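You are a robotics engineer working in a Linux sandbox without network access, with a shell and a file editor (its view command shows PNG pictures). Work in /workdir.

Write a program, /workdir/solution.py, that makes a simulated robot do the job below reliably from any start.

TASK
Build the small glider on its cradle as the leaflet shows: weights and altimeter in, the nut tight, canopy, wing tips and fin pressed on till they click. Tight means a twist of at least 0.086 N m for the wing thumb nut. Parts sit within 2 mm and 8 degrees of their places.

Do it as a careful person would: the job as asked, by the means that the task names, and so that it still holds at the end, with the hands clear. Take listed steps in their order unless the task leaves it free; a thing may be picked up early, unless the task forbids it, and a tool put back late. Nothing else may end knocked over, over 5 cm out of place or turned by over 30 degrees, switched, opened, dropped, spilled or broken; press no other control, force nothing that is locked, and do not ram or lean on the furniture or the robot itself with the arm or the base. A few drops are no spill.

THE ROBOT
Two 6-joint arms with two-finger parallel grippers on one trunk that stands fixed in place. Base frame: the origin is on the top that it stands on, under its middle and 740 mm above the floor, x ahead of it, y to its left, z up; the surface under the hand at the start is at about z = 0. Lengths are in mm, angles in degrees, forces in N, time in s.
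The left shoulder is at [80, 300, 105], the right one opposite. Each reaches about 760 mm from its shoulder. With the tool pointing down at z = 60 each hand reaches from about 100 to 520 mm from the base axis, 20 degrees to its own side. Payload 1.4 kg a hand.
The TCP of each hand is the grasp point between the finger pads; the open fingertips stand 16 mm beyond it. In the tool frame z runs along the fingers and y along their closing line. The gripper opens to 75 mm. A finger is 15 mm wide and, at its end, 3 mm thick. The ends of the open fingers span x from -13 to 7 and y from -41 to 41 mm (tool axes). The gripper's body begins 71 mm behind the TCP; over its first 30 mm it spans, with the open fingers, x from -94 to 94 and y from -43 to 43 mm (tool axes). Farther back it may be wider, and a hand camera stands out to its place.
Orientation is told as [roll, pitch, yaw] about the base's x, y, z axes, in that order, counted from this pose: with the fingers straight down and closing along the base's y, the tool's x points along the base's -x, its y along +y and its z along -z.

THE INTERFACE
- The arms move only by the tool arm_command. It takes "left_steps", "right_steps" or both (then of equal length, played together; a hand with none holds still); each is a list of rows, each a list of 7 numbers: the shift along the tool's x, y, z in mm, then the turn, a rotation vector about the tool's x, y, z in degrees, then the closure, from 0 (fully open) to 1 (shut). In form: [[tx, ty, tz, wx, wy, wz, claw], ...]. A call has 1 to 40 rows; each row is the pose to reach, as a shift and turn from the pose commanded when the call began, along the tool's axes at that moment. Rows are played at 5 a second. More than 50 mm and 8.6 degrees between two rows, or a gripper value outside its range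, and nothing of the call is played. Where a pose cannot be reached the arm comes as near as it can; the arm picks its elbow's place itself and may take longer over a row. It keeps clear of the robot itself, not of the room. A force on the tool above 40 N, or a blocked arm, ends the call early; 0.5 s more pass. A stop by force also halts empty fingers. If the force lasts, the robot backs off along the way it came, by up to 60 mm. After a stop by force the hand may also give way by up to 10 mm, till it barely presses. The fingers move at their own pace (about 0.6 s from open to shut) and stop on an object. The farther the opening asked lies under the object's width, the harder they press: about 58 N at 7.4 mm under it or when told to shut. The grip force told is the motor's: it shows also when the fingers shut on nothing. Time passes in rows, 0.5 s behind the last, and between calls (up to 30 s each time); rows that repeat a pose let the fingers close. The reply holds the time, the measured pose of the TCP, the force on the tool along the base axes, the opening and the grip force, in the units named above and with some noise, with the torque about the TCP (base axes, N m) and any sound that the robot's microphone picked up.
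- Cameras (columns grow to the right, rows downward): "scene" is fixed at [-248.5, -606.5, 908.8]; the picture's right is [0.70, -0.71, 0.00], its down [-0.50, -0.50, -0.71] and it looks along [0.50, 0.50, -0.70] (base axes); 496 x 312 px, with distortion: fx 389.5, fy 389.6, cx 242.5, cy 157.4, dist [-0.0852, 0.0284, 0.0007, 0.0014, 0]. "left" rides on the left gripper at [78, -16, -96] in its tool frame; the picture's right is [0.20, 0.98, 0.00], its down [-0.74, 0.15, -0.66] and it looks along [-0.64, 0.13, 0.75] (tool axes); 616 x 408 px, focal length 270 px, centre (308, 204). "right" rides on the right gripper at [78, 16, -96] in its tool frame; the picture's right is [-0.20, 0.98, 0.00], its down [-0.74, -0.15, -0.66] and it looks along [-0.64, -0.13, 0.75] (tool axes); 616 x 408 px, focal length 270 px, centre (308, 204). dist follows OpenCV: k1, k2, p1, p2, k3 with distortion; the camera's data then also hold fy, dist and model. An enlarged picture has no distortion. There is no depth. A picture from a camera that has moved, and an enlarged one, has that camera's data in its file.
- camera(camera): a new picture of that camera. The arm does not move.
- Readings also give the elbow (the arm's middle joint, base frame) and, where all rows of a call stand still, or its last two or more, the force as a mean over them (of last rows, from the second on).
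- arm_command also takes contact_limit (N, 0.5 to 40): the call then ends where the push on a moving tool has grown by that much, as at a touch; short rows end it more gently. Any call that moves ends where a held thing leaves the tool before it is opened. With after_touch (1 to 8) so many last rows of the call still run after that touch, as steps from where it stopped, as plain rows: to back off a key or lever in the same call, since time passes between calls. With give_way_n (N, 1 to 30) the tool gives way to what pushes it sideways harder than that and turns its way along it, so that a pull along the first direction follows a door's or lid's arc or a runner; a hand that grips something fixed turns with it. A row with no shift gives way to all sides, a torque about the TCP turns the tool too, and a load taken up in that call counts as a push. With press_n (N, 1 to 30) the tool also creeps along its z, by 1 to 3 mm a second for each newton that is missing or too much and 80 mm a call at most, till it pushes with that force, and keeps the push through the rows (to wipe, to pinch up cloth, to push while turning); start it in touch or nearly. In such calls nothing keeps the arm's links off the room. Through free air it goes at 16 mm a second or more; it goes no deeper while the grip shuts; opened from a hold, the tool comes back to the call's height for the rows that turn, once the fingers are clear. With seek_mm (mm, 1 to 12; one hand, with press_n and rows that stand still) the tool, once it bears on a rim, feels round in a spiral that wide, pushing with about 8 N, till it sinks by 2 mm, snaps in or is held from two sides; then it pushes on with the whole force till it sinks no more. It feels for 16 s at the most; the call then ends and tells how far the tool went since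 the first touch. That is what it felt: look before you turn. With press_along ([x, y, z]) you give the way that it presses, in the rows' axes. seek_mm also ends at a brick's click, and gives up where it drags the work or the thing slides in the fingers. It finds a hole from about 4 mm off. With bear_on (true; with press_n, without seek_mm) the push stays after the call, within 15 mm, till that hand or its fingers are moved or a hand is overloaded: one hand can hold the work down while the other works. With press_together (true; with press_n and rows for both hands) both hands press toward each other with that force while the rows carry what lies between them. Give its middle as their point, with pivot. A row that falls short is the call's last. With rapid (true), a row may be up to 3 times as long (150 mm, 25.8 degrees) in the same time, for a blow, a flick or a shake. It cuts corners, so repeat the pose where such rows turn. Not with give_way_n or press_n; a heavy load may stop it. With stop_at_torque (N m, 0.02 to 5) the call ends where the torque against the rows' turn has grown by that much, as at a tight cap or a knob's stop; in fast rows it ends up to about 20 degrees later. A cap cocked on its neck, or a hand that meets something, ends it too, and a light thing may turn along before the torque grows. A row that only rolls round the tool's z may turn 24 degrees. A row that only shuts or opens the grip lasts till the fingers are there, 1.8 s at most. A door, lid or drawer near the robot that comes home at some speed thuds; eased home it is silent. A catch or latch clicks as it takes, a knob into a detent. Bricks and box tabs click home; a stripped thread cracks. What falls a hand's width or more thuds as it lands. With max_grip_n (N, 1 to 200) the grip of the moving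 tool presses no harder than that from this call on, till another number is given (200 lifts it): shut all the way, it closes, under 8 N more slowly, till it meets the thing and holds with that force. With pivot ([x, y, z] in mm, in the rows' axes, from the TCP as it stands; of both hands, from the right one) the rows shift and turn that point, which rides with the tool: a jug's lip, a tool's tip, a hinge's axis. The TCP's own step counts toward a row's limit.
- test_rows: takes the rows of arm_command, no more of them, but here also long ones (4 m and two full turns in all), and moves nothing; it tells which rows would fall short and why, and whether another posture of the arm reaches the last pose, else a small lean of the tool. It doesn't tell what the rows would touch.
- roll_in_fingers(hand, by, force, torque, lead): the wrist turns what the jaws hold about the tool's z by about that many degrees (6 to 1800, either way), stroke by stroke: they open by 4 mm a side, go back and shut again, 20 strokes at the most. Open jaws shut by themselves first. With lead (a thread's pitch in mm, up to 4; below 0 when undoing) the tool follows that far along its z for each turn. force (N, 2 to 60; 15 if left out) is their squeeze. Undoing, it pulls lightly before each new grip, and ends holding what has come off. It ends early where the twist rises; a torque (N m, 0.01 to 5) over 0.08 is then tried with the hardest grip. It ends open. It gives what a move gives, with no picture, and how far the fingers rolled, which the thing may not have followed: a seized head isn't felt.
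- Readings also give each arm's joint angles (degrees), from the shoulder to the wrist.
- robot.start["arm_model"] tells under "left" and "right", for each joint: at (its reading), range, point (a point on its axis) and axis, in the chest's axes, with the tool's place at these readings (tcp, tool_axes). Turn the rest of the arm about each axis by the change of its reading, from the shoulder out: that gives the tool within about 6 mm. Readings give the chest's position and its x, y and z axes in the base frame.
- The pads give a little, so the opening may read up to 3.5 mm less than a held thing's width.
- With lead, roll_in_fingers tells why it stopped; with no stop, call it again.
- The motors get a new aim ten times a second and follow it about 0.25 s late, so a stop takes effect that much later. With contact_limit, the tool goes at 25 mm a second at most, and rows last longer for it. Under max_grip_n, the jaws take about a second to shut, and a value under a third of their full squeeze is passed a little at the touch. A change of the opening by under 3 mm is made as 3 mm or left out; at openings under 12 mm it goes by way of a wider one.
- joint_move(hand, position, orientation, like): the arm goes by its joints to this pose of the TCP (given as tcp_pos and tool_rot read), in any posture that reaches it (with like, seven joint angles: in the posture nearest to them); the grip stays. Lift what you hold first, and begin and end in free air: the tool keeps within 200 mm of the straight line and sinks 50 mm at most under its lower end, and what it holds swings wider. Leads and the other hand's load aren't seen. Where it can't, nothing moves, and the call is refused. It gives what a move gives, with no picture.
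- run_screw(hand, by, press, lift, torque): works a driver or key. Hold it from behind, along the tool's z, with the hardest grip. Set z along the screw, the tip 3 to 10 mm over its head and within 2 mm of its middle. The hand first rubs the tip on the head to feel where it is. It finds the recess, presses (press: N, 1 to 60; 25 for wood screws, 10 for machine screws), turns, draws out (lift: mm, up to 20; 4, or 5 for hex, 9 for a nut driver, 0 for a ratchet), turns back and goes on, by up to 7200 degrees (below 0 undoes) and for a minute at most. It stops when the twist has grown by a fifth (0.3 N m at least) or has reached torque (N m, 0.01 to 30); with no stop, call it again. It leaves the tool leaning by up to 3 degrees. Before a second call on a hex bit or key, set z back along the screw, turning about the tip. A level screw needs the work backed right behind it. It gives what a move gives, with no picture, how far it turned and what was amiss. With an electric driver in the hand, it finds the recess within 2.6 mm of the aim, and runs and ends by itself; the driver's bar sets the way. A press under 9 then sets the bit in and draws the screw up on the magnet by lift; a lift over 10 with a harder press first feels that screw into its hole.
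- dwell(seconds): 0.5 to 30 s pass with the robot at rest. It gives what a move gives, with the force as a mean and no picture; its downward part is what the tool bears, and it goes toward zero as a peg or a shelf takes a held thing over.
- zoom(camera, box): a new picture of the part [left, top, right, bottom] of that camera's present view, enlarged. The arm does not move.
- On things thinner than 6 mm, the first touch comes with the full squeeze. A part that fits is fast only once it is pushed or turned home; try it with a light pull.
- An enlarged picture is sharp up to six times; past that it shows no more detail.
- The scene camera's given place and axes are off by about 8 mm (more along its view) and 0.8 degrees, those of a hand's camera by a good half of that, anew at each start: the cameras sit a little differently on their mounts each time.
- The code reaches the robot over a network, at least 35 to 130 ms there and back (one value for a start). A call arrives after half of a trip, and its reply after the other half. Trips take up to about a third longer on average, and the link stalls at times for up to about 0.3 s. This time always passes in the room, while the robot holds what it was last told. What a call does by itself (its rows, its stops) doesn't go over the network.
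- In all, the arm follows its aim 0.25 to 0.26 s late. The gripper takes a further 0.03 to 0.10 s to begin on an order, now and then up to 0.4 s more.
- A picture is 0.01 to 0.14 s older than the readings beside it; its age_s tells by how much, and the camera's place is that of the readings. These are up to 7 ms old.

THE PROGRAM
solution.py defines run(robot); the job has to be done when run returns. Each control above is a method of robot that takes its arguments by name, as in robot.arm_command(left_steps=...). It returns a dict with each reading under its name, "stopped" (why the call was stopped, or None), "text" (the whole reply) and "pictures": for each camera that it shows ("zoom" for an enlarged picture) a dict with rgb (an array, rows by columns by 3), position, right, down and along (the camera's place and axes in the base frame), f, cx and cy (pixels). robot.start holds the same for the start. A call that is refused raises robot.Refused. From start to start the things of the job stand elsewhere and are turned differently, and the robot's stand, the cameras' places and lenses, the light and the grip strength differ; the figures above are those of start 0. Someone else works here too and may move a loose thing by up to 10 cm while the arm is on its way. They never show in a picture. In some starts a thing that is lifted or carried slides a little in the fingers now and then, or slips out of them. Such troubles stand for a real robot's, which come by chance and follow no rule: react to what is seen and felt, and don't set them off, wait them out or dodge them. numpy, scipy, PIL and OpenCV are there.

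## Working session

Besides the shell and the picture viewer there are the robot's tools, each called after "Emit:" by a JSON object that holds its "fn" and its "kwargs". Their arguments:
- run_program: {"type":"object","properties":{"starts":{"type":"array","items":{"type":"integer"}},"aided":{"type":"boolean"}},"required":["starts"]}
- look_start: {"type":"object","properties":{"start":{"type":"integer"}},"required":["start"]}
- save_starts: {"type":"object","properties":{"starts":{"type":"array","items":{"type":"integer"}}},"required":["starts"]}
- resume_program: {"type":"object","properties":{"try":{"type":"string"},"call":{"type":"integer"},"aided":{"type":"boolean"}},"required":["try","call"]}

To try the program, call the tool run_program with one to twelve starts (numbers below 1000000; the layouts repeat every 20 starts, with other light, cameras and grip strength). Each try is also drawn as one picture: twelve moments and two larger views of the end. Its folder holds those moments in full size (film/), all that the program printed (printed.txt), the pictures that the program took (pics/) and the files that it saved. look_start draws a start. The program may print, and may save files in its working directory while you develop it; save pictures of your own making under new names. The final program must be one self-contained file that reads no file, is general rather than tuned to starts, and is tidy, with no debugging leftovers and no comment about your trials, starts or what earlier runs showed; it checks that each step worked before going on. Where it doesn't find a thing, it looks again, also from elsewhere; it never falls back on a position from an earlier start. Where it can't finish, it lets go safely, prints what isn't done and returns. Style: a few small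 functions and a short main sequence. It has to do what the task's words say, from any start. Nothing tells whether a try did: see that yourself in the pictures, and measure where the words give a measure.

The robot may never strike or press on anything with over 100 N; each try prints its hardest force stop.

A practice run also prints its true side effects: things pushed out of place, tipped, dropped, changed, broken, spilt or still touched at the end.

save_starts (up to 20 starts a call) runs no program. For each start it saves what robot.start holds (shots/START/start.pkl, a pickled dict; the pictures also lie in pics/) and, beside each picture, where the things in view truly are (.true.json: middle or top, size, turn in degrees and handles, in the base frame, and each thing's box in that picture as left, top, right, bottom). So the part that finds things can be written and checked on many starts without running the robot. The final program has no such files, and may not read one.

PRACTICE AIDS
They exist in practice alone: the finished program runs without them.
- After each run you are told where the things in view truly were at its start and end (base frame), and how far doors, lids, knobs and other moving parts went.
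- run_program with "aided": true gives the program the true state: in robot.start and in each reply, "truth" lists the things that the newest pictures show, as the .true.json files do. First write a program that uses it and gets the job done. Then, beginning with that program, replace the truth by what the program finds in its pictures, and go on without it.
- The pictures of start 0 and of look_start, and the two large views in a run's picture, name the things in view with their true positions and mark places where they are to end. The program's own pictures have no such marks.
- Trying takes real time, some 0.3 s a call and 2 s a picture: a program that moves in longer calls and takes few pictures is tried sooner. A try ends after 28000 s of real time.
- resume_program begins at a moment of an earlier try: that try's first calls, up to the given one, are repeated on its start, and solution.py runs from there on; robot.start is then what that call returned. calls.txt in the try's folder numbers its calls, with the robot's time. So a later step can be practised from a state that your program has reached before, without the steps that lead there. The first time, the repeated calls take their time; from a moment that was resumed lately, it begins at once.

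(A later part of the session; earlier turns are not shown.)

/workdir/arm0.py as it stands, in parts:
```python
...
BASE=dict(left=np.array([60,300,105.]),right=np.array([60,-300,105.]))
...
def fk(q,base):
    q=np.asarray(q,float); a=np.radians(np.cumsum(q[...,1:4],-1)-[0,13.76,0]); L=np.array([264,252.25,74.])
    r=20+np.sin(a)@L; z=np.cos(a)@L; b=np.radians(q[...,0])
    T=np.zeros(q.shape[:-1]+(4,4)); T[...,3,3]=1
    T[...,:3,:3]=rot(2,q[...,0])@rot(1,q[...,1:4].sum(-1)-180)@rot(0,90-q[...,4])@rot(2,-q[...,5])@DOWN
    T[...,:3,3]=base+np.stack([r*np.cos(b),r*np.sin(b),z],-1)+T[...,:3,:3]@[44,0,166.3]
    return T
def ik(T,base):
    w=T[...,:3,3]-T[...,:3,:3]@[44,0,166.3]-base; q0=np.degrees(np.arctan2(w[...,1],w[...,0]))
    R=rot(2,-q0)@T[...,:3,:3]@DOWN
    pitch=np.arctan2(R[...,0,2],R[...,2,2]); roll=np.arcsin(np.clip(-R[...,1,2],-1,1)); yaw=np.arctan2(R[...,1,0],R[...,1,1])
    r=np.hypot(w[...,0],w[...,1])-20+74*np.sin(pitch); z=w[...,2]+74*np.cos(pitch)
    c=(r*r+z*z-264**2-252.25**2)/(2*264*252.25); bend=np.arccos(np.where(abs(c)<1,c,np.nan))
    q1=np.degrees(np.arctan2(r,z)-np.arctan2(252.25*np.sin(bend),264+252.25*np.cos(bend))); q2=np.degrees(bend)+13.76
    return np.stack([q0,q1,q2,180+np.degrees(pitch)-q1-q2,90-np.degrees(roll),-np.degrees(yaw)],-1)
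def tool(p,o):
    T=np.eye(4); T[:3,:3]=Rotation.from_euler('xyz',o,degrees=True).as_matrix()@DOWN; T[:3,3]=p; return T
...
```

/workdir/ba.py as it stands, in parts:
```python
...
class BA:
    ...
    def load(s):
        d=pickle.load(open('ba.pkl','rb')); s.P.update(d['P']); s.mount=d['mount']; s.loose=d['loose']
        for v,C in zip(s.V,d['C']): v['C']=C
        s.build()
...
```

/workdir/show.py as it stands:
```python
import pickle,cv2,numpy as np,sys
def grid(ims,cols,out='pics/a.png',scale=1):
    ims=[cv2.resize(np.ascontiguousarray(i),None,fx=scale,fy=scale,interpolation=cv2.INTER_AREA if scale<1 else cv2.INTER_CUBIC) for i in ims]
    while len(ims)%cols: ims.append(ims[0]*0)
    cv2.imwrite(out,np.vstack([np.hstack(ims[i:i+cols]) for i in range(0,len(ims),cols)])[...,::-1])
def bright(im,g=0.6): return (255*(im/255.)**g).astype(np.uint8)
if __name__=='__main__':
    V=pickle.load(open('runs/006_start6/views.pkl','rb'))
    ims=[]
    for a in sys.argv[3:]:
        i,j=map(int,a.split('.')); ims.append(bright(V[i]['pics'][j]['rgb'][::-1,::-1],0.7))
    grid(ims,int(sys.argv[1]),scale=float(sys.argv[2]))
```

```bash
cd /workdir; cat > t.py <<'E'
from arm0 import *
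import pickle,sys
np.set_printoptions(linewidth=200,suppress=True,precision=2)
L=pickle.load(open(sys.argv[1],'rb')); h='right';B=BASE[h]
for l in L:
    r=l['r']; T=tool(r[h+'_tcp_pos'],r[h+'_tool_rot']); q=(ik(T,B)+np.array(r[h+'_joint angles'])[[0,1,3,4,5,6]])/2; c=l['cmd'][-1]
    print(l['tag'].ljust(6),(c-q).round(1),(fk(q,B)[:3,3]-fk(c,B)[:3,3]).round(1),r['stopped'] or '')
E
python t.py runs/010_start6/log.pkl | sed 's/  */ /g'
```

```text
plain [ 0. -0.5 0.3 -0.3 0.3 0. ] [-0.5 0.6 -1.3] 
plain [ 0.2 -0.5 -0. -0.2 0.4 0.3] [-0.6 -0.5 -2.1] 
plain [ 0. -0.2 -0.1 -0.2 0.4 0.1] [-1.5 -0.1 -1. ] 
plain [ 0.1 -0.1 0.3 -0.3 0.3 0.1] [-0.4 0.3 1. ] 
plain [-0.1 -0.3 0.1 -0.1 0.3 -0.1] [-0.9 1.1 -1.1] 
plain+ [-0. -0.3 -0.2 0. 0.3 -0.1] [-1.2 0.4 -2.1] 
plain+ [-0. -0.3 -0.2 -0. 0.3 -0.1] [-1.2 0.4 -2.2] 
plain+ [-0. -0.3 0.1 -0.1 0.3 -0.1] [-0.8 0.7 -1.2] 
plain+ [-0. -0.3 0.1 -0.2 0.3 -0.1] [-1. 0.8 -1. ] 
plain+ [-0.1 -0.3 0.2 -0.1 0.3 -0.1] [-0.7 1.4 -0.5] 
plain [ 0.1 -0.3 0.8 -0.6 0.3 0.2] [0.2 0.7 1.8] 
plain+ [ 0.1 -0.3 0.5 -0.3 0.3 0.2] [0.5 0.9 0.7] 
plain+ [ 0.1 -0.3 0.3 -0.3 0.3 0.2] [-0.1 0.6 -0.2] 
plain+ [ 0.1 -0.3 0.2 -0.3 0.3 0.2] [-0.5 0.1 -0.4] 
plain+ [ 0.1 -0.3 0.4 -0.3 0.3 0.2] [0. 0.5 0.1] 
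plain+ [ 0.1 -0.3 0.4 -0.3 0.3 0.2] [0.5 0.4 0.4] 
side [-0.2 -0.3 0.3 -0.1 -0.3 0.1] [ 0.8 0.5 -0.4] 
side [-0.3 -0.4 0.4 -0.5 -0.3 -0.4] [-0.6 0.4 0.1] 
side [-0.2 -0.2 0.5 -0.6 -0.3 -0.4] [-0.7 0.2 0.9] 
side [-0.2 -0. 0.3 -0.5 -0.3 -0.4] [-0.5 -0.2 1.5] 
side [-0.4 -0.3 0.5 -0.4 -0.4 -0.4] [-0.4 1.1 0.8] 
side+ [-0.3 -0.3 0.5 -0.4 -0.4 -0.3] [-0. 0.6 0.7] 
side+ [-0.2 -0.2 0.4 -0.5 -0.4 -0.3] [0. 0.1 0.8] 
side+ [-0.2 -0.3 0.7 -0.6 -0.4 -0.3] [0.3 0.2 1.6] 
side+ [-0.2 -0.3 0.7 -0.7 -0.4 -0.3] [0.1 0.1 1.5] 
side+ [-0.2 -0.2 0.5 -0.5 -0.4 -0.3] [-0. -0. 1.1] 
side [-0.3 -0.2 0.3 -0.2 -0.3 -0.3] [0.1 0.8 0. ] 
side+ [-0.3 -0.2 0.4 -0.2 -0.3 -0.3] [0.2 0.8 0.6] 
side+ [-0.3 -0.2 0.2 -0.2 -0.3 -0.3] [-0.4 0.4 -0.2] 
side+ [-0.3 -0.2 0.2 -0.2 -0.3 -0.3] [-0.3 0.7 0. ] 
side+ [-0.3 -0.2 0.4 -0.3 -0.3 -0.3] [-0.2 0.6 0.5] 
side+ [-0.3 -0.1 0.3 -0.3 -0.3 -0.3] [-0.4 0.5 0.7] 
slow [-0.2 -0.1 0.7 -0.6 -0.3 -0.1] [-0. 0.3 2.2] 
slow [-0.4 -0.3 0.7 -0.6 -0.4 -0.3] [-0.4 1.4 1.3] 
slow [-0.3 -0.3 0.6 -0.5 -0.5 -0.3] [-0.1 0.8 1.4] 
slow [-0.4 -0.2 1.2 -1. -0.6 -0.5] [-0.1 1.2 4. ] 
slow [-0.4 -0.3 0.8 -0.7 -0.6 -0.5] [-0.1 0.6 2. ] 
slow+ [-0.3 -0.3 0.7 -0.8 -0.6 -0.3] [-0.3 0.1 2. ] 
slow+ [-0.3 -0.3 0.7 -0.8 -0.6 -0.4] [-0.4 0.1 1.8] 
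slow+ [-0.3 -0.3 0.7 -0.8 -0.5 -0.3] [-0.4 0.3 1.6] 
slow+ [-0.3 -0.3 0.5 -0.6 -0.5 -0.4] [-0.6 0.1 0.7] 
slow+ [-0.4 -0.3 0.7 -0.7 -0.5 -0.4] [-0.2 0.6 1.6] 
slow [-0.4 -0.2 0.7 -0.7 -0.6 -0.7] [-0.7 0.7 1.9] 
slow+ [-0.4 -0.2 0.4 -0.6 -0.6 -0.7] [-0.8 0. 0.9] 
slow+ [-0.4 -0.2 0.6 -0.6 -0.6 -0.7] [-0.2 0.5 1.3] 
slow+ [-0.3 -0.2 0.7 -0.7 -0.6 -0.6] [-0.5 0.2 1.7] 
slow+ [-0.3 -0.2 0.7 -0.6 -0.6 -0.6] [0.2 0.6 1.8] 
slow+ [-0.3 -0.2 0.8 -0.7 -0.6 -0.5] [0.2 0.7 2.5] 
dith [-0.3 -0.4 0.3 -0.3 -0.1 -0.2] [-1. 0.8 -0.5] 
dith [-0. -0.2 0.6 -0.7 0. -0. ] [-0.4 0.1 1.7] 
dith [-0.1 -0.3 0.5 -0.6 0. -0.2] [-0.5 0.5 0.8] 
dith [-0.1 -0.2 0.1 -0.4 -0.1 -0.1] [-1.1 -0. -0.4] 
dith [-0.1 -0.2 0.9 -0.8 0. -0.1] [-0.2 0.6 3. ] 
dith+ [-0.1 -0.2 0.8 -0.8 -0. -0.1] [-0.4 0.5 2.5] 
dith+ [-0. -0.2 1. -0.9 0. -0.1] [0.3 0.4 3.5] 
dith+ [-0. -0.2 0.5 -0.6 -0. -0.1] [-0.4 -0. 1.3] 
dith+ [ 0.1 -0.2 0.5 -0.4 0. -0.1] [ 0.2 -0.1 1. ] 
dith+ [-0.1 -0.2 0.4 -0.4 0. -0.1] [-0.3 0.7 1. ] 
dith [-0.2 -0.3 0.7 -0.8 0.1 0. ] [-0.9 0.7 1.5] 
dith+ [-0.2 -0.3 0.6 -0.6 0.1 0. ] [-0.7 1. 1.1] 
dith+ [-0.2 -0.4 0.7 -0.5 0.1 0. ] [-0.2 1.3 1.2] 
dith+ [-0.2 -0.3 0.7 -0.5 0.1 0. ] [0. 1.4 1.4] 
dith+ [-0.1 -0.3 0.5 -0.5 0.1 0.1] [-0.3 0.5 0.8] 
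dith+ [-0.2 -0.3 0.9 -0.6 0.1 0. ] [0.2 1.8 2.2] 
fast [-0.5 -0.1 0.1 -0. -0.3 -0.6] [-0.8 1.8 -0. ] 
fast [-0.2 -0.2 0. -0.1 -0.4 -0.3] [-0.6 0.1 -0.7] 
fast [-0.2 0. -0. -0.1 -0.2 -0.3] [-0.9 0.2 -0.1] 
fast [-0.5 -0.3 1.1 -0.5 -0.4 -0.4] [0.8 2.9 2.9] 
fast [-0.5 -0.2 0.2 -0.1 -0.4 -0.4] [-0.9 1.9 -0.2] 
fast+ [-0.4 -0.3 0.5 -0.4 -0.4 -0.3] [-0.3 1. 0.5] 
fast+ [-0.3 -0.2 0.2 -0.3 -0.4 -0.2] [-0.7 0.5 0. ] 
fast+ [-0.4 -0.2 -0. -0.1 -0.4 -0.3] [-1.2 0.6 -0.9] 
fast+ [-0.3 -0.2 0.3 -0.2 -0.4 -0.2] [-0.4 0.6 0.1] 
fast+ [-0.3 -0.2 0.2 -0.1 -0.4 -0.2] [-0.4 0.7 -0.2] 
fast [-0.5 -0.2 0.6 -0.3 -0.2 -0.7] [-0.4 2.9 1.6] 
fast+ [-0.4 -0.3 0.6 -0.4 -0.3 -0.6] [-0.4 1.7 1. ] 
fast+ [-0.3 -0.2 0.6 -0.4 -0.3 -0.5] [-0. 1.3 1.7] 
fast+ [-0.3 -0.2 0.5 -0.5 -0.3 -0.5] [-0.5 0.9 1.3] 
fast+ [-0.2 -0.2 0.5 -0.5 -0.3 -0.4] [-0.2 0.5 1.1] 
fast+ [-0.2 -0.2 0.6 -0.6 -0.3 -0.4] [-0.4 0.2 1.4] 
plain [-0.2 -0.4 0.6 -0.9 -0.3 -0.3] [-1.5 -0.5 -0.6] 
plain [-0.1 -0.3 0.8 -0.8 -0.3 -0.3] [-0.5 -0.1 1.2] 
plain [-0. -1. 0.8 -0.9 -0.3 -0.2] [-0.3 -0.8 -4. ] 
plain [-0.1 -0.9 0.3 -0.8 -0.2 -0.2] [-1.3 -1.2 -5.1] 
plain [-0. -0.7 0.7 -1. -0.2 -0.2] [-1. -0.9 -2.1] 
plain+ [ 0. -0.8 0.8 -1. -0.2 -0.2] [-0.3 -1.2 -2.3] 
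plain+ [-0. -0.8 0.9 -1. -0.2 -0.2] [-0.5 -0.6 -2.3] 
plain+ [ 0. -0.9 0.7 -1. -0.2 -0.2] [-0.5 -1.2 -3.7] 
plain+ [ 0. -0.9 0.8 -0.8 -0.2 -0.1] [ 0.3 -0.7 -3.3] 
plain+ [ 0. -1. 0.8 -0.9 -0.2 -0.2] [-0. -1.1 -4.1] 
plain [-0.1 -0.9 1. -1. -0.2 -0.2] [-0.4 0.1 -1.7] 
plain+ [-0. -1. 0.9 -1. -0.2 -0.2] [-0.3 -0.6 -3.2] 
plain+ [-0.1 -1. 1. -1.1 -0.2 -0.2] [-0.6 -0.2 -3. ] 
plain+ [-0. -1.1 1. -0.9 -0.2 -0.2] [ 0.5 0.1 -3.5] 
plain+ [-0. -1.2 1. -1. -0.2 -0.2] [ 0.1 -0.3 -3.8] 
plain+ [-0.1 -1.2 1. -1. -0.2 -0.3] [-0.2 0.2 -4. ] 
side [-0.2 -0.9 0.4 -0.5 -0.4 -0.2] [-0.1 0.2 -4.8] 
side [-0.2 -0.6 0.1 -0.4 -0.4 -0.3] [-1.1 -0.4 -4.6] 
side [-0.3 -0.3 1.1 -1. -0.5 -0.4] [-0.6 0.3 2.2] 
side [-0.2 -0.6 -0. -0.2 -0.4 -0.3] [-0.7 -0.1 -4.7] 
side [-0.3 -0.6 0.7 -0.9 -0.4 -0.3] [-1.6 0.3 -1.1] 
side+ [-0.3 -0.6 0.7 -0.9 -0.4 -0.3] [-1.5 0.6 -1.4] 
side+ [-0.2 -0.7 0.7 -0.9 -0.4 -0.3] [-1.1 0.1 -2.1] 
side+ [-0.2 -0.8 0.8 -1. -0.3 -0.2] [-0.9 -0. -1.8] 
side+ [-0.2 -0.8 0.6 -0.8 -0.4 -0.3] [-1.1 -0.2 -3.5] 
side+ [-0.2 -0.9 0.8 -1. -0.3 -0.3] [-0.9 0.1 -3.1] 
side [-0.1 -0.5 0.3 -0.3 -0.3 -0.2] [-0.3 0.4 -2. ] 
side+ [-0.2 -0.5 0.4 -0.3 -0.3 -0.2] [-0.1 0.7 -2.3] 
side+ [-0.1 -0.7 0.2 -0.4 -0.2 -0.2] [-0.8 0.1 -4.2] 
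side+ [-0.2 -0.7 0. -0.2 -0.2 -0.2] [-0.6 0.3 -5. ] 
side+ [-0.1 -0.8 0.2 -0.2 -0.2 -0.2] [ 0.1 0.1 -4.7] 
side+ [-0.2 -0.7 0. -0.1 -0.3 -0.2] [-0.4 0.4 -5.1] 
slow [-0.3 -0.5 0.6 -0.8 -0.6 -0.4] [-1.1 0.3 -0.6] 
slow [-0.1 -0.3 -0.5 0.1 -0.3 -0.2] [-0.9 -0.4 -4.7] 
slow [-0.1 -0.2 0.4 -0.4 -0.1 -0.1] [-0.4 0.3 0.5] 
slow [-0.4 -0.7 -0.1 -0.1 -0.7 -0.3] [-1.1 0.7 -5.4] 
slow [-0.1 -0.5 0. -0.4 -0.3 -0.1] [-1. -0.6 -4. ] 
slow+ [-0.1 -0.6 0.1 -0.4 -0.3 -0.1] [-0.7 -0.5 -4.1] 
slow+ [-0.1 -0.7 0.2 -0.4 -0.3 -0.1] [-0.3 -0.1 -4.1] 
slow+ [-0.1 -0.7 0. -0.3 -0.3 -0.1] [-0.8 -0.4 -5.4] 
slow+ [-0.1 -0.7 -0.2 -0.2 -0.3 -0.1] [-1.1 -0.6 -6.4] 
slow+ [-0.2 -0.7 -0.1 -0.2 -0.3 -0.1] [-1.1 -0.2 -5.8] 
slow [-0.4 -0.7 -0.3 -0. -0.6 -0.3] [-1.4 0.4 -6.5] 
slow+ [-0.3 -0.6 -0.4 0.1 -0.4 -0.3] [-1.5 0.5 -6.3] 
slow+ [-0.2 -0.6 -0.3 -0.1 -0.4 -0.3] [-1.4 -0.1 -6.2] 
slow+ [-0.2 -0.8 0.1 -0.2 -0.4 -0.3] [-0.7 0.3 -5.4] 
slow+ [-0.1 -0.8 0.4 -0.5 -0.4 -0.3] [-0.1 -0. -4.2] 
slow+ [-0.1 -0.9 0.3 -0.4 -0.4 -0.3] [-0.2 -0.1 -4.9] 
dith [ 0. -0.5 -0.1 -0.4 0.1 0.2] [-1. -1. -4.] 
dith [-0.2 -0.5 0.8 -0.7 0. 0.1] [-0.5 1.1 -0.1] 
dith [-0. -0.9 0.2 -0.2 -0.1 0.2] [ 0.2 -0.1 -5.5] 
dith [-0.1 -0.7 0.3 -0.5 0. -0. ] [-0.6 0.1 -3.3] 
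dith [-0. -0.4 -0.3 -0.2 0. 0.1] [-1.2 -0.8 -4.7] 
dith+ [-0. -0.5 -0.4 0. -0. 0. ] [-1. -0.5 -5.7] 
dith+ [-0. -0.6 0.1 -0.2 -0. 0.1] [-0.3 -0.1 -3.6] 
dith+ [-0. -0.7 0.3 -0.3 0. 0.1] [-0. 0.3 -3.7] 
dith+ [ 0.1 -0.7 0.3 -0.4 0. 0.1] [ 0.3 -0.4 -3.9] 
dith+ [-0.1 -0.7 0.2 -0.3 -0.1 0. ] [-0.4 0.1 -4.5] 
dith [ 0.1 -0.6 -0.1 -0.2 0.1 0.1] [-0.7 -0.6 -5.2] 
dith+ [ 0.1 -0.6 -0.1 -0.1 0.1 0.1] [-0.2 -0.3 -4.9] 
dith+ [ 0.1 -0.4 -0.3 -0.1 0.1 0. ] [-1.1 -0.9 -4.5] 
dith+ [ 0.1 -0.4 -0.4 -0. 0.1 0. ] [-1. -0.9 -4.6] 
dith+ [ 0.1 -0.3 -0.7 0.1 0.1 0.1] [-1.3 -1.3 -5.5] 
dith+ [-0. -0.4 -0.3 -0. 0.1 0.1] [-1. -0.3 -4.6] 
fast [-0.7 -0. -0.4 0.4 -0.5 -0.6] [-2.2 3.7 -1.9] 
fast [-0.3 -0.7 -0. -0. -0.5 -0.4] [-0.8 1.3 -5.3] 
fast [-0.4 -0.8 0.2 0.1 -0.5 -0.6] [-0.1 2.5 -4.7] 
fast [-0.4 -0.7 0. -0.1 -0.5 -0.5] [-1.3 1.7 -4.9] 
fast [-0.5 -0.6 0.8 -0.7 -0.3 -0.8] [-2.1 3.2 -0.4] 
fast+ [-0.5 -0.7 0.8 -0.8 -0.4 -0.8] [-2.1 2.7 -1.5] 
fast+ [-0.4 -0.8 0.4 -0.5 -0.3 -0.7] [-1.7 1.8 -3.9] 
fast+ [-0.2 -0.8 0.4 -0.5 -0.3 -0.5] [-1.1 0.9 -3.8] 
fast+ [-0.2 -0.9 0.6 -0.7 -0.3 -0.5] [-0.8 0.3 -4. ] 
fast+ [-0.3 -0.9 0.7 -0.7 -0.4 -0.5] [-0.9 0.8 -3.7] 
fast [-0.5 -0.7 -0. -0.1 -0.3 -0.4] [-1.9 2.3 -4.9] 
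fast+ [-0.5 -0.7 0. -0.1 -0.3 -0.4] [-1.9 2.3 -5.1] 
fast+ [-0.4 -0.5 -0.3 0. -0.3 -0.4] [-2.1 1.2 -5.7] 
fast+ [-0.3 -0.5 -0.1 -0.2 -0.3 -0.3] [-1.7 0.8 -4.6] 
fast+ [-0.2 -0.6 0. -0.1 -0.3 -0.3] [-0.6 0.5 -4.5] 
fast+ [-0.2 -0.7 0.1 -0.3 -0.3 -0.2] [-0.6 0.2 -4.6] 
plain [ 0.3 -1.2 0.6 -0.5 -0.3 -0.3] [ 1.4 -3.5 -8.5] 
plain [ 0.3 -1.2 0.3 -0.5 -0.2 -0.2] [ 0.7 -3.6 -9.8] 
plain [ 0.3 -1.2 0.3 -0.5 -0.2 -0.2] [ 0.8 -3.1 -9.9] 
plain [ 0.2 -1.2 0.6 -0.7 -0.3 -0.2] [ 0.4 -2.5 -8.8] 
plain [ 0.2 -0.8 -0.3 -0.2 -0.3 -0.2] [ -0.7 -3. -10.2] 
plain+ [ 0.1 -0.8 0. -0.5 -0.3 -0.2] [-0.7 -2.2 -8.2] 
plain+ [ 0.3 -0.9 0.4 -0.6 -0.2 -0.2] [ 0.7 -3.5 -7. ] 
plain+ [ 0.2 -0.9 0. -0.4 -0.3 -0.3] [-0.4 -2.6 -9. ] 
plain+ [ 0.1 -1.1 0.2 -0.5 -0.3 -0.2] [-0.3 -2. -9.8] 
plain+ [ 0.2 -1.1 0.3 -0.4 -0.3 -0.2] [ 0.3 -2.4 -8.7] 
plain [ 0.2 -0.6 0.4 -0.4 -0.3 -0.3] [ 0.7 -2.4 -4.3] 
plain+ [ 0.2 -0.9 0.4 -0.5 -0.3 -0.3] [ 0.3 -2.2 -6.2] 
plain+ [ 0.1 -0.7 -0.2 -0.3 -0.3 -0.3] [-0.9 -1.9 -7.9] 
plain+ [ 0.2 -0.9 0.1 -0.5 -0.3 -0.2] [-0.6 -2.5 -8.4] 
plain+ [ 0.2 -0.9 0.1 -0.4 -0.3 -0.2] [ 0.1 -2.4 -7.6] 
plain+ [ 0.2 -1.1 0.6 -0.7 -0.3 -0.2] [ 0.4 -2.4 -7.2] 
side [-0.1 -1. 0.1 -0.3 -0.1 -0.3] [-1. 0.6 -9.3] 
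side [-0.2 -1.2 0.5 -0.6 -0.3 -0.3] [-0.7 0.6 -9. ] 
side [-0.4 -1.1 1. -1. -0.5 -0.4] [-1.6 2.2 -5.6] 
side [-0.2 -1.3 0.5 -0.6 -0.2 -0.2] [ -1. 1. -10.1] 
side [-0.3 -1.1 0.9 -1.1 -0.3 -0.3] [-1.9 1.7 -6.8] 
side+ [-0.2 -1.4 1.7 -1.5 -0.3 -0.2] [-0.4 0.8 -4.7] 
side+ [-0.2 -1.5 1.6 -1.5 -0.4 -0.3] [-0.6 1. -5.9] 
side+ [-0.2 -1.4 1.2 -1.2 -0.4 -0.3] [-0.6 0.8 -7.6] 
side+ [-0.1 -1.4 1.5 -1.4 -0.3 -0.3] [-0.2 0.2 -5.7] 
side+ [-0.1 -1.6 1.7 -1.6 -0.3 -0.2] [-0.2 -0. -6.3] 
side [-0.3 -1.2 1. -1.1 -0.5 -0.2] [-1.2 1.3 -6.2] 
side+ [-0.3 -1.1 0.8 -1. -0.5 -0.2] [-1.5 1. -6.7] 
side+ [-0.3 -1. 0.8 -0.9 -0.5 -0.2] [-1.3 1.2 -5.9] 
side+ [-0.3 -1. 0.7 -0.9 -0.5 -0.2] [-1.5 1. -6.6] 
side+ [-0.2 -1.2 0.9 -1.1 -0.5 -0.2] [-1.2 0.5 -6.9] 
side+ [-0.2 -1.3 1.4 -1.2 -0.5 -0.2] [-0.2 0.9 -5. ] 
slow [-0.3 -0.8 0.2 -0.6 -0.4 -0.3] [-2. 1. -6.7] 
slow [-0.2 -0.8 0. -0.4 -0.3 -0.4] [-1.7 0.9 -7.8] 
slow [-0.3 -1.1 0.8 -0.8 -0.6 -0.4] [-0.7 0.8 -7. ] 
slow [-0.4 -1.5 1.5 -1.4 -0.8 -0.5] [-1.1 1.4 -6.8] 
slow [-0.5 -1.2 0.7 -0.8 -1. -0.7] [-1.4 1.9 -8.1] 
slow+ [-0.5 -1.1 0.8 -0.9 -0.9 -0.7] [-1.8 1.6 -7.3] 
slow+ [-0.3 -1.1 0.9 -0.9 -0.4 -0.6] [-1.2 1.5 -6.6] 
slow+ [-0.3 -1.2 1.3 -1.1 -0.4 -0.5] [-0.7 1.5 -5.3] 
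slow+ [-0.2 -1.3 1.1 -1. -0.4 -0.5] [-0.6 1.5 -6.9] 
slow+ [-0.2 -1.4 1.1 -0.9 -0.4 -0.5] [-0.6 1.4 -7.8] 
slow [-0.5 -1.2 1. -1.1 -0.8 -0.5] [-1.6 2.1 -6.9] 
slow+ [-0.4 -1.2 0.7 -0.8 -0.8 -0.4] [-1.2 1.6 -8. ] 
slow+ [-0.4 -1.3 1.3 -1.3 -0.8 -0.4] [-1.2 1.5 -6.2] 
slow+ [-0.4 -1.4 1.4 -1.2 -0.8 -0.5] [-0.4 1.8 -6.4] 
slow+ [-0.3 -1.4 1.2 -1.1 -0.7 -0.3] [-0.7 0.9 -7. ] 
slow+ [-0.3 -1.4 1.2 -1.1 -0.7 -0.3] [-0.6 0.9 -7.1] 
dith [-0.2 -1.5 1.2 -0.9 -0.1 -0.2] [-0. 1.2 -7.7] 
dith [-0. -1.7 2.1 -1.6 -0.1 0. ] [ 0.6 0.4 -5.6] 
dith [ 0. -1. 1. -1. 0. -0.] [-0.6 -0.3 -5.2] 
dith [-0. -1.5 1.4 -1.2 -0.1 -0.1] [ 0.1 0.1 -7.5] 
dith [-0. -1.2 0.9 -0.8 0. -0.1] [-0.2 0.3 -6.9] 
dith+ [-0. -1.1 1. -0.9 -0. -0.2] [-0.2 0.4 -5.9] 
dith+ [-0.1 -1.2 1.1 -0.9 -0. -0.2] [ 0.1 0.7 -5.2] 
dith+ [ 0. -1. 0.6 -0.7 0. -0.1] [-0.6 0. -6.7] 
dith+ [-0. -1. 0.9 -0.9 -0. -0.1] [-0.7 -0.1 -5.4] 
dith+ [-0. -1. 1. -0.9 0. -0.2] [-0.3 0.2 -5.1] 
dith [ 0.1 -1.7 2. -1.5 0.2 0.1] [ 0.7 0.1 -5.7] 
dith+ [ 0. -1.6 1.8 -1.5 0.2 0.1] [ 0.4 0.1 -5.6] 
dith+ [ 0. -1.7 1.8 -1.4 0.1 0.1] [ 0.6 0.1 -6.8] 
dith+ [ 0. -1.8 2. -1.6 0.1 0.1] [ 0.7 0.3 -6.3] 
dith+ [ 0.1 -1.9 2.2 -1.6 0.2 0.1] [ 1.2 0.3 -6.2] 
dith+ [-0.1 -1.7 2.2 -1.6 0.1 0.1] [ 0.6 1. -5.3] 
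fast [-0.3 -0.7 0.9 -1.2 -0.5 -0.3] [-2.2 0.6 -2.9] 
fast [-0.5 -1.3 0.9 -1.6 -0.7 -0.6] [-4.2 2.1 -8.9] 
fast [-0.4 -1.3 1.4 -1.8 -0.4 -0.1] [-3.1 1.3 -6.6] 
fast [-0.3 -0.5 -0.7 -0.3 -0.3 -0.4] [-4.2 1.1 -9.6] 
fast [-0.5 -0.7 -0.3 -0.6 -0.5 -0.4] [-4.2 2.2 -8.9] 
fast+ [-0.3 -0.5 -0.1 -0.5 -0.5 -0.5] [-2.8 0.9 -6.3] 
fast+ [-0.3 -0.6 0.5 -0.8 -0.5 -0.4] [-2. 1.3 -4. ] 
fast+ [-0.3 -0.7 0.8 -0.9 -0.5 -0.4] [-1.5 1.3 -3.6] 
fast+ [-0.3 -0.7 0.6 -0.8 -0.5 -0.4] [-1.9 1.3 -4.7] 
fast+ [-0.3 -0.9 1.1 -1. -0.5 -0.4] [-0.9 1.5 -3.1] 
fast [-0.5 -2.5 3. -2.2 -0.6 -0.6] [-0.1 3.5 -8.3] 
fast+ [-0.5 -1.8 2.4 -1.8 -0.6 -0.5] [-0.4 3.1 -4.8] 
fast+ [-0.4 -1.7 2.2 -1.7 -0.6 -0.5] [-0.4 2.5 -5.4] 
fast+ [-0.4 -1.6 1.7 -1.4 -0.6 -0.5] [-0.4 2.3 -6.6] 
fast+ [-0.3 -1.4 1.6 -1.4 -0.6 -0.5] [-0.7 1.7 -5.9] 
fast+ [-0.4 -1.6 2.4 -1.8 -0.6 -0.5] [-0.1 2.2 -3.7] 
```

```bash
cd /workdir
python show.py 4 0.75 25.1 26.1 27.1 28.1 25.2 26.2 27.2 28.2 17.3 13.1 16.1 14.3
```

```text
(no output)
```

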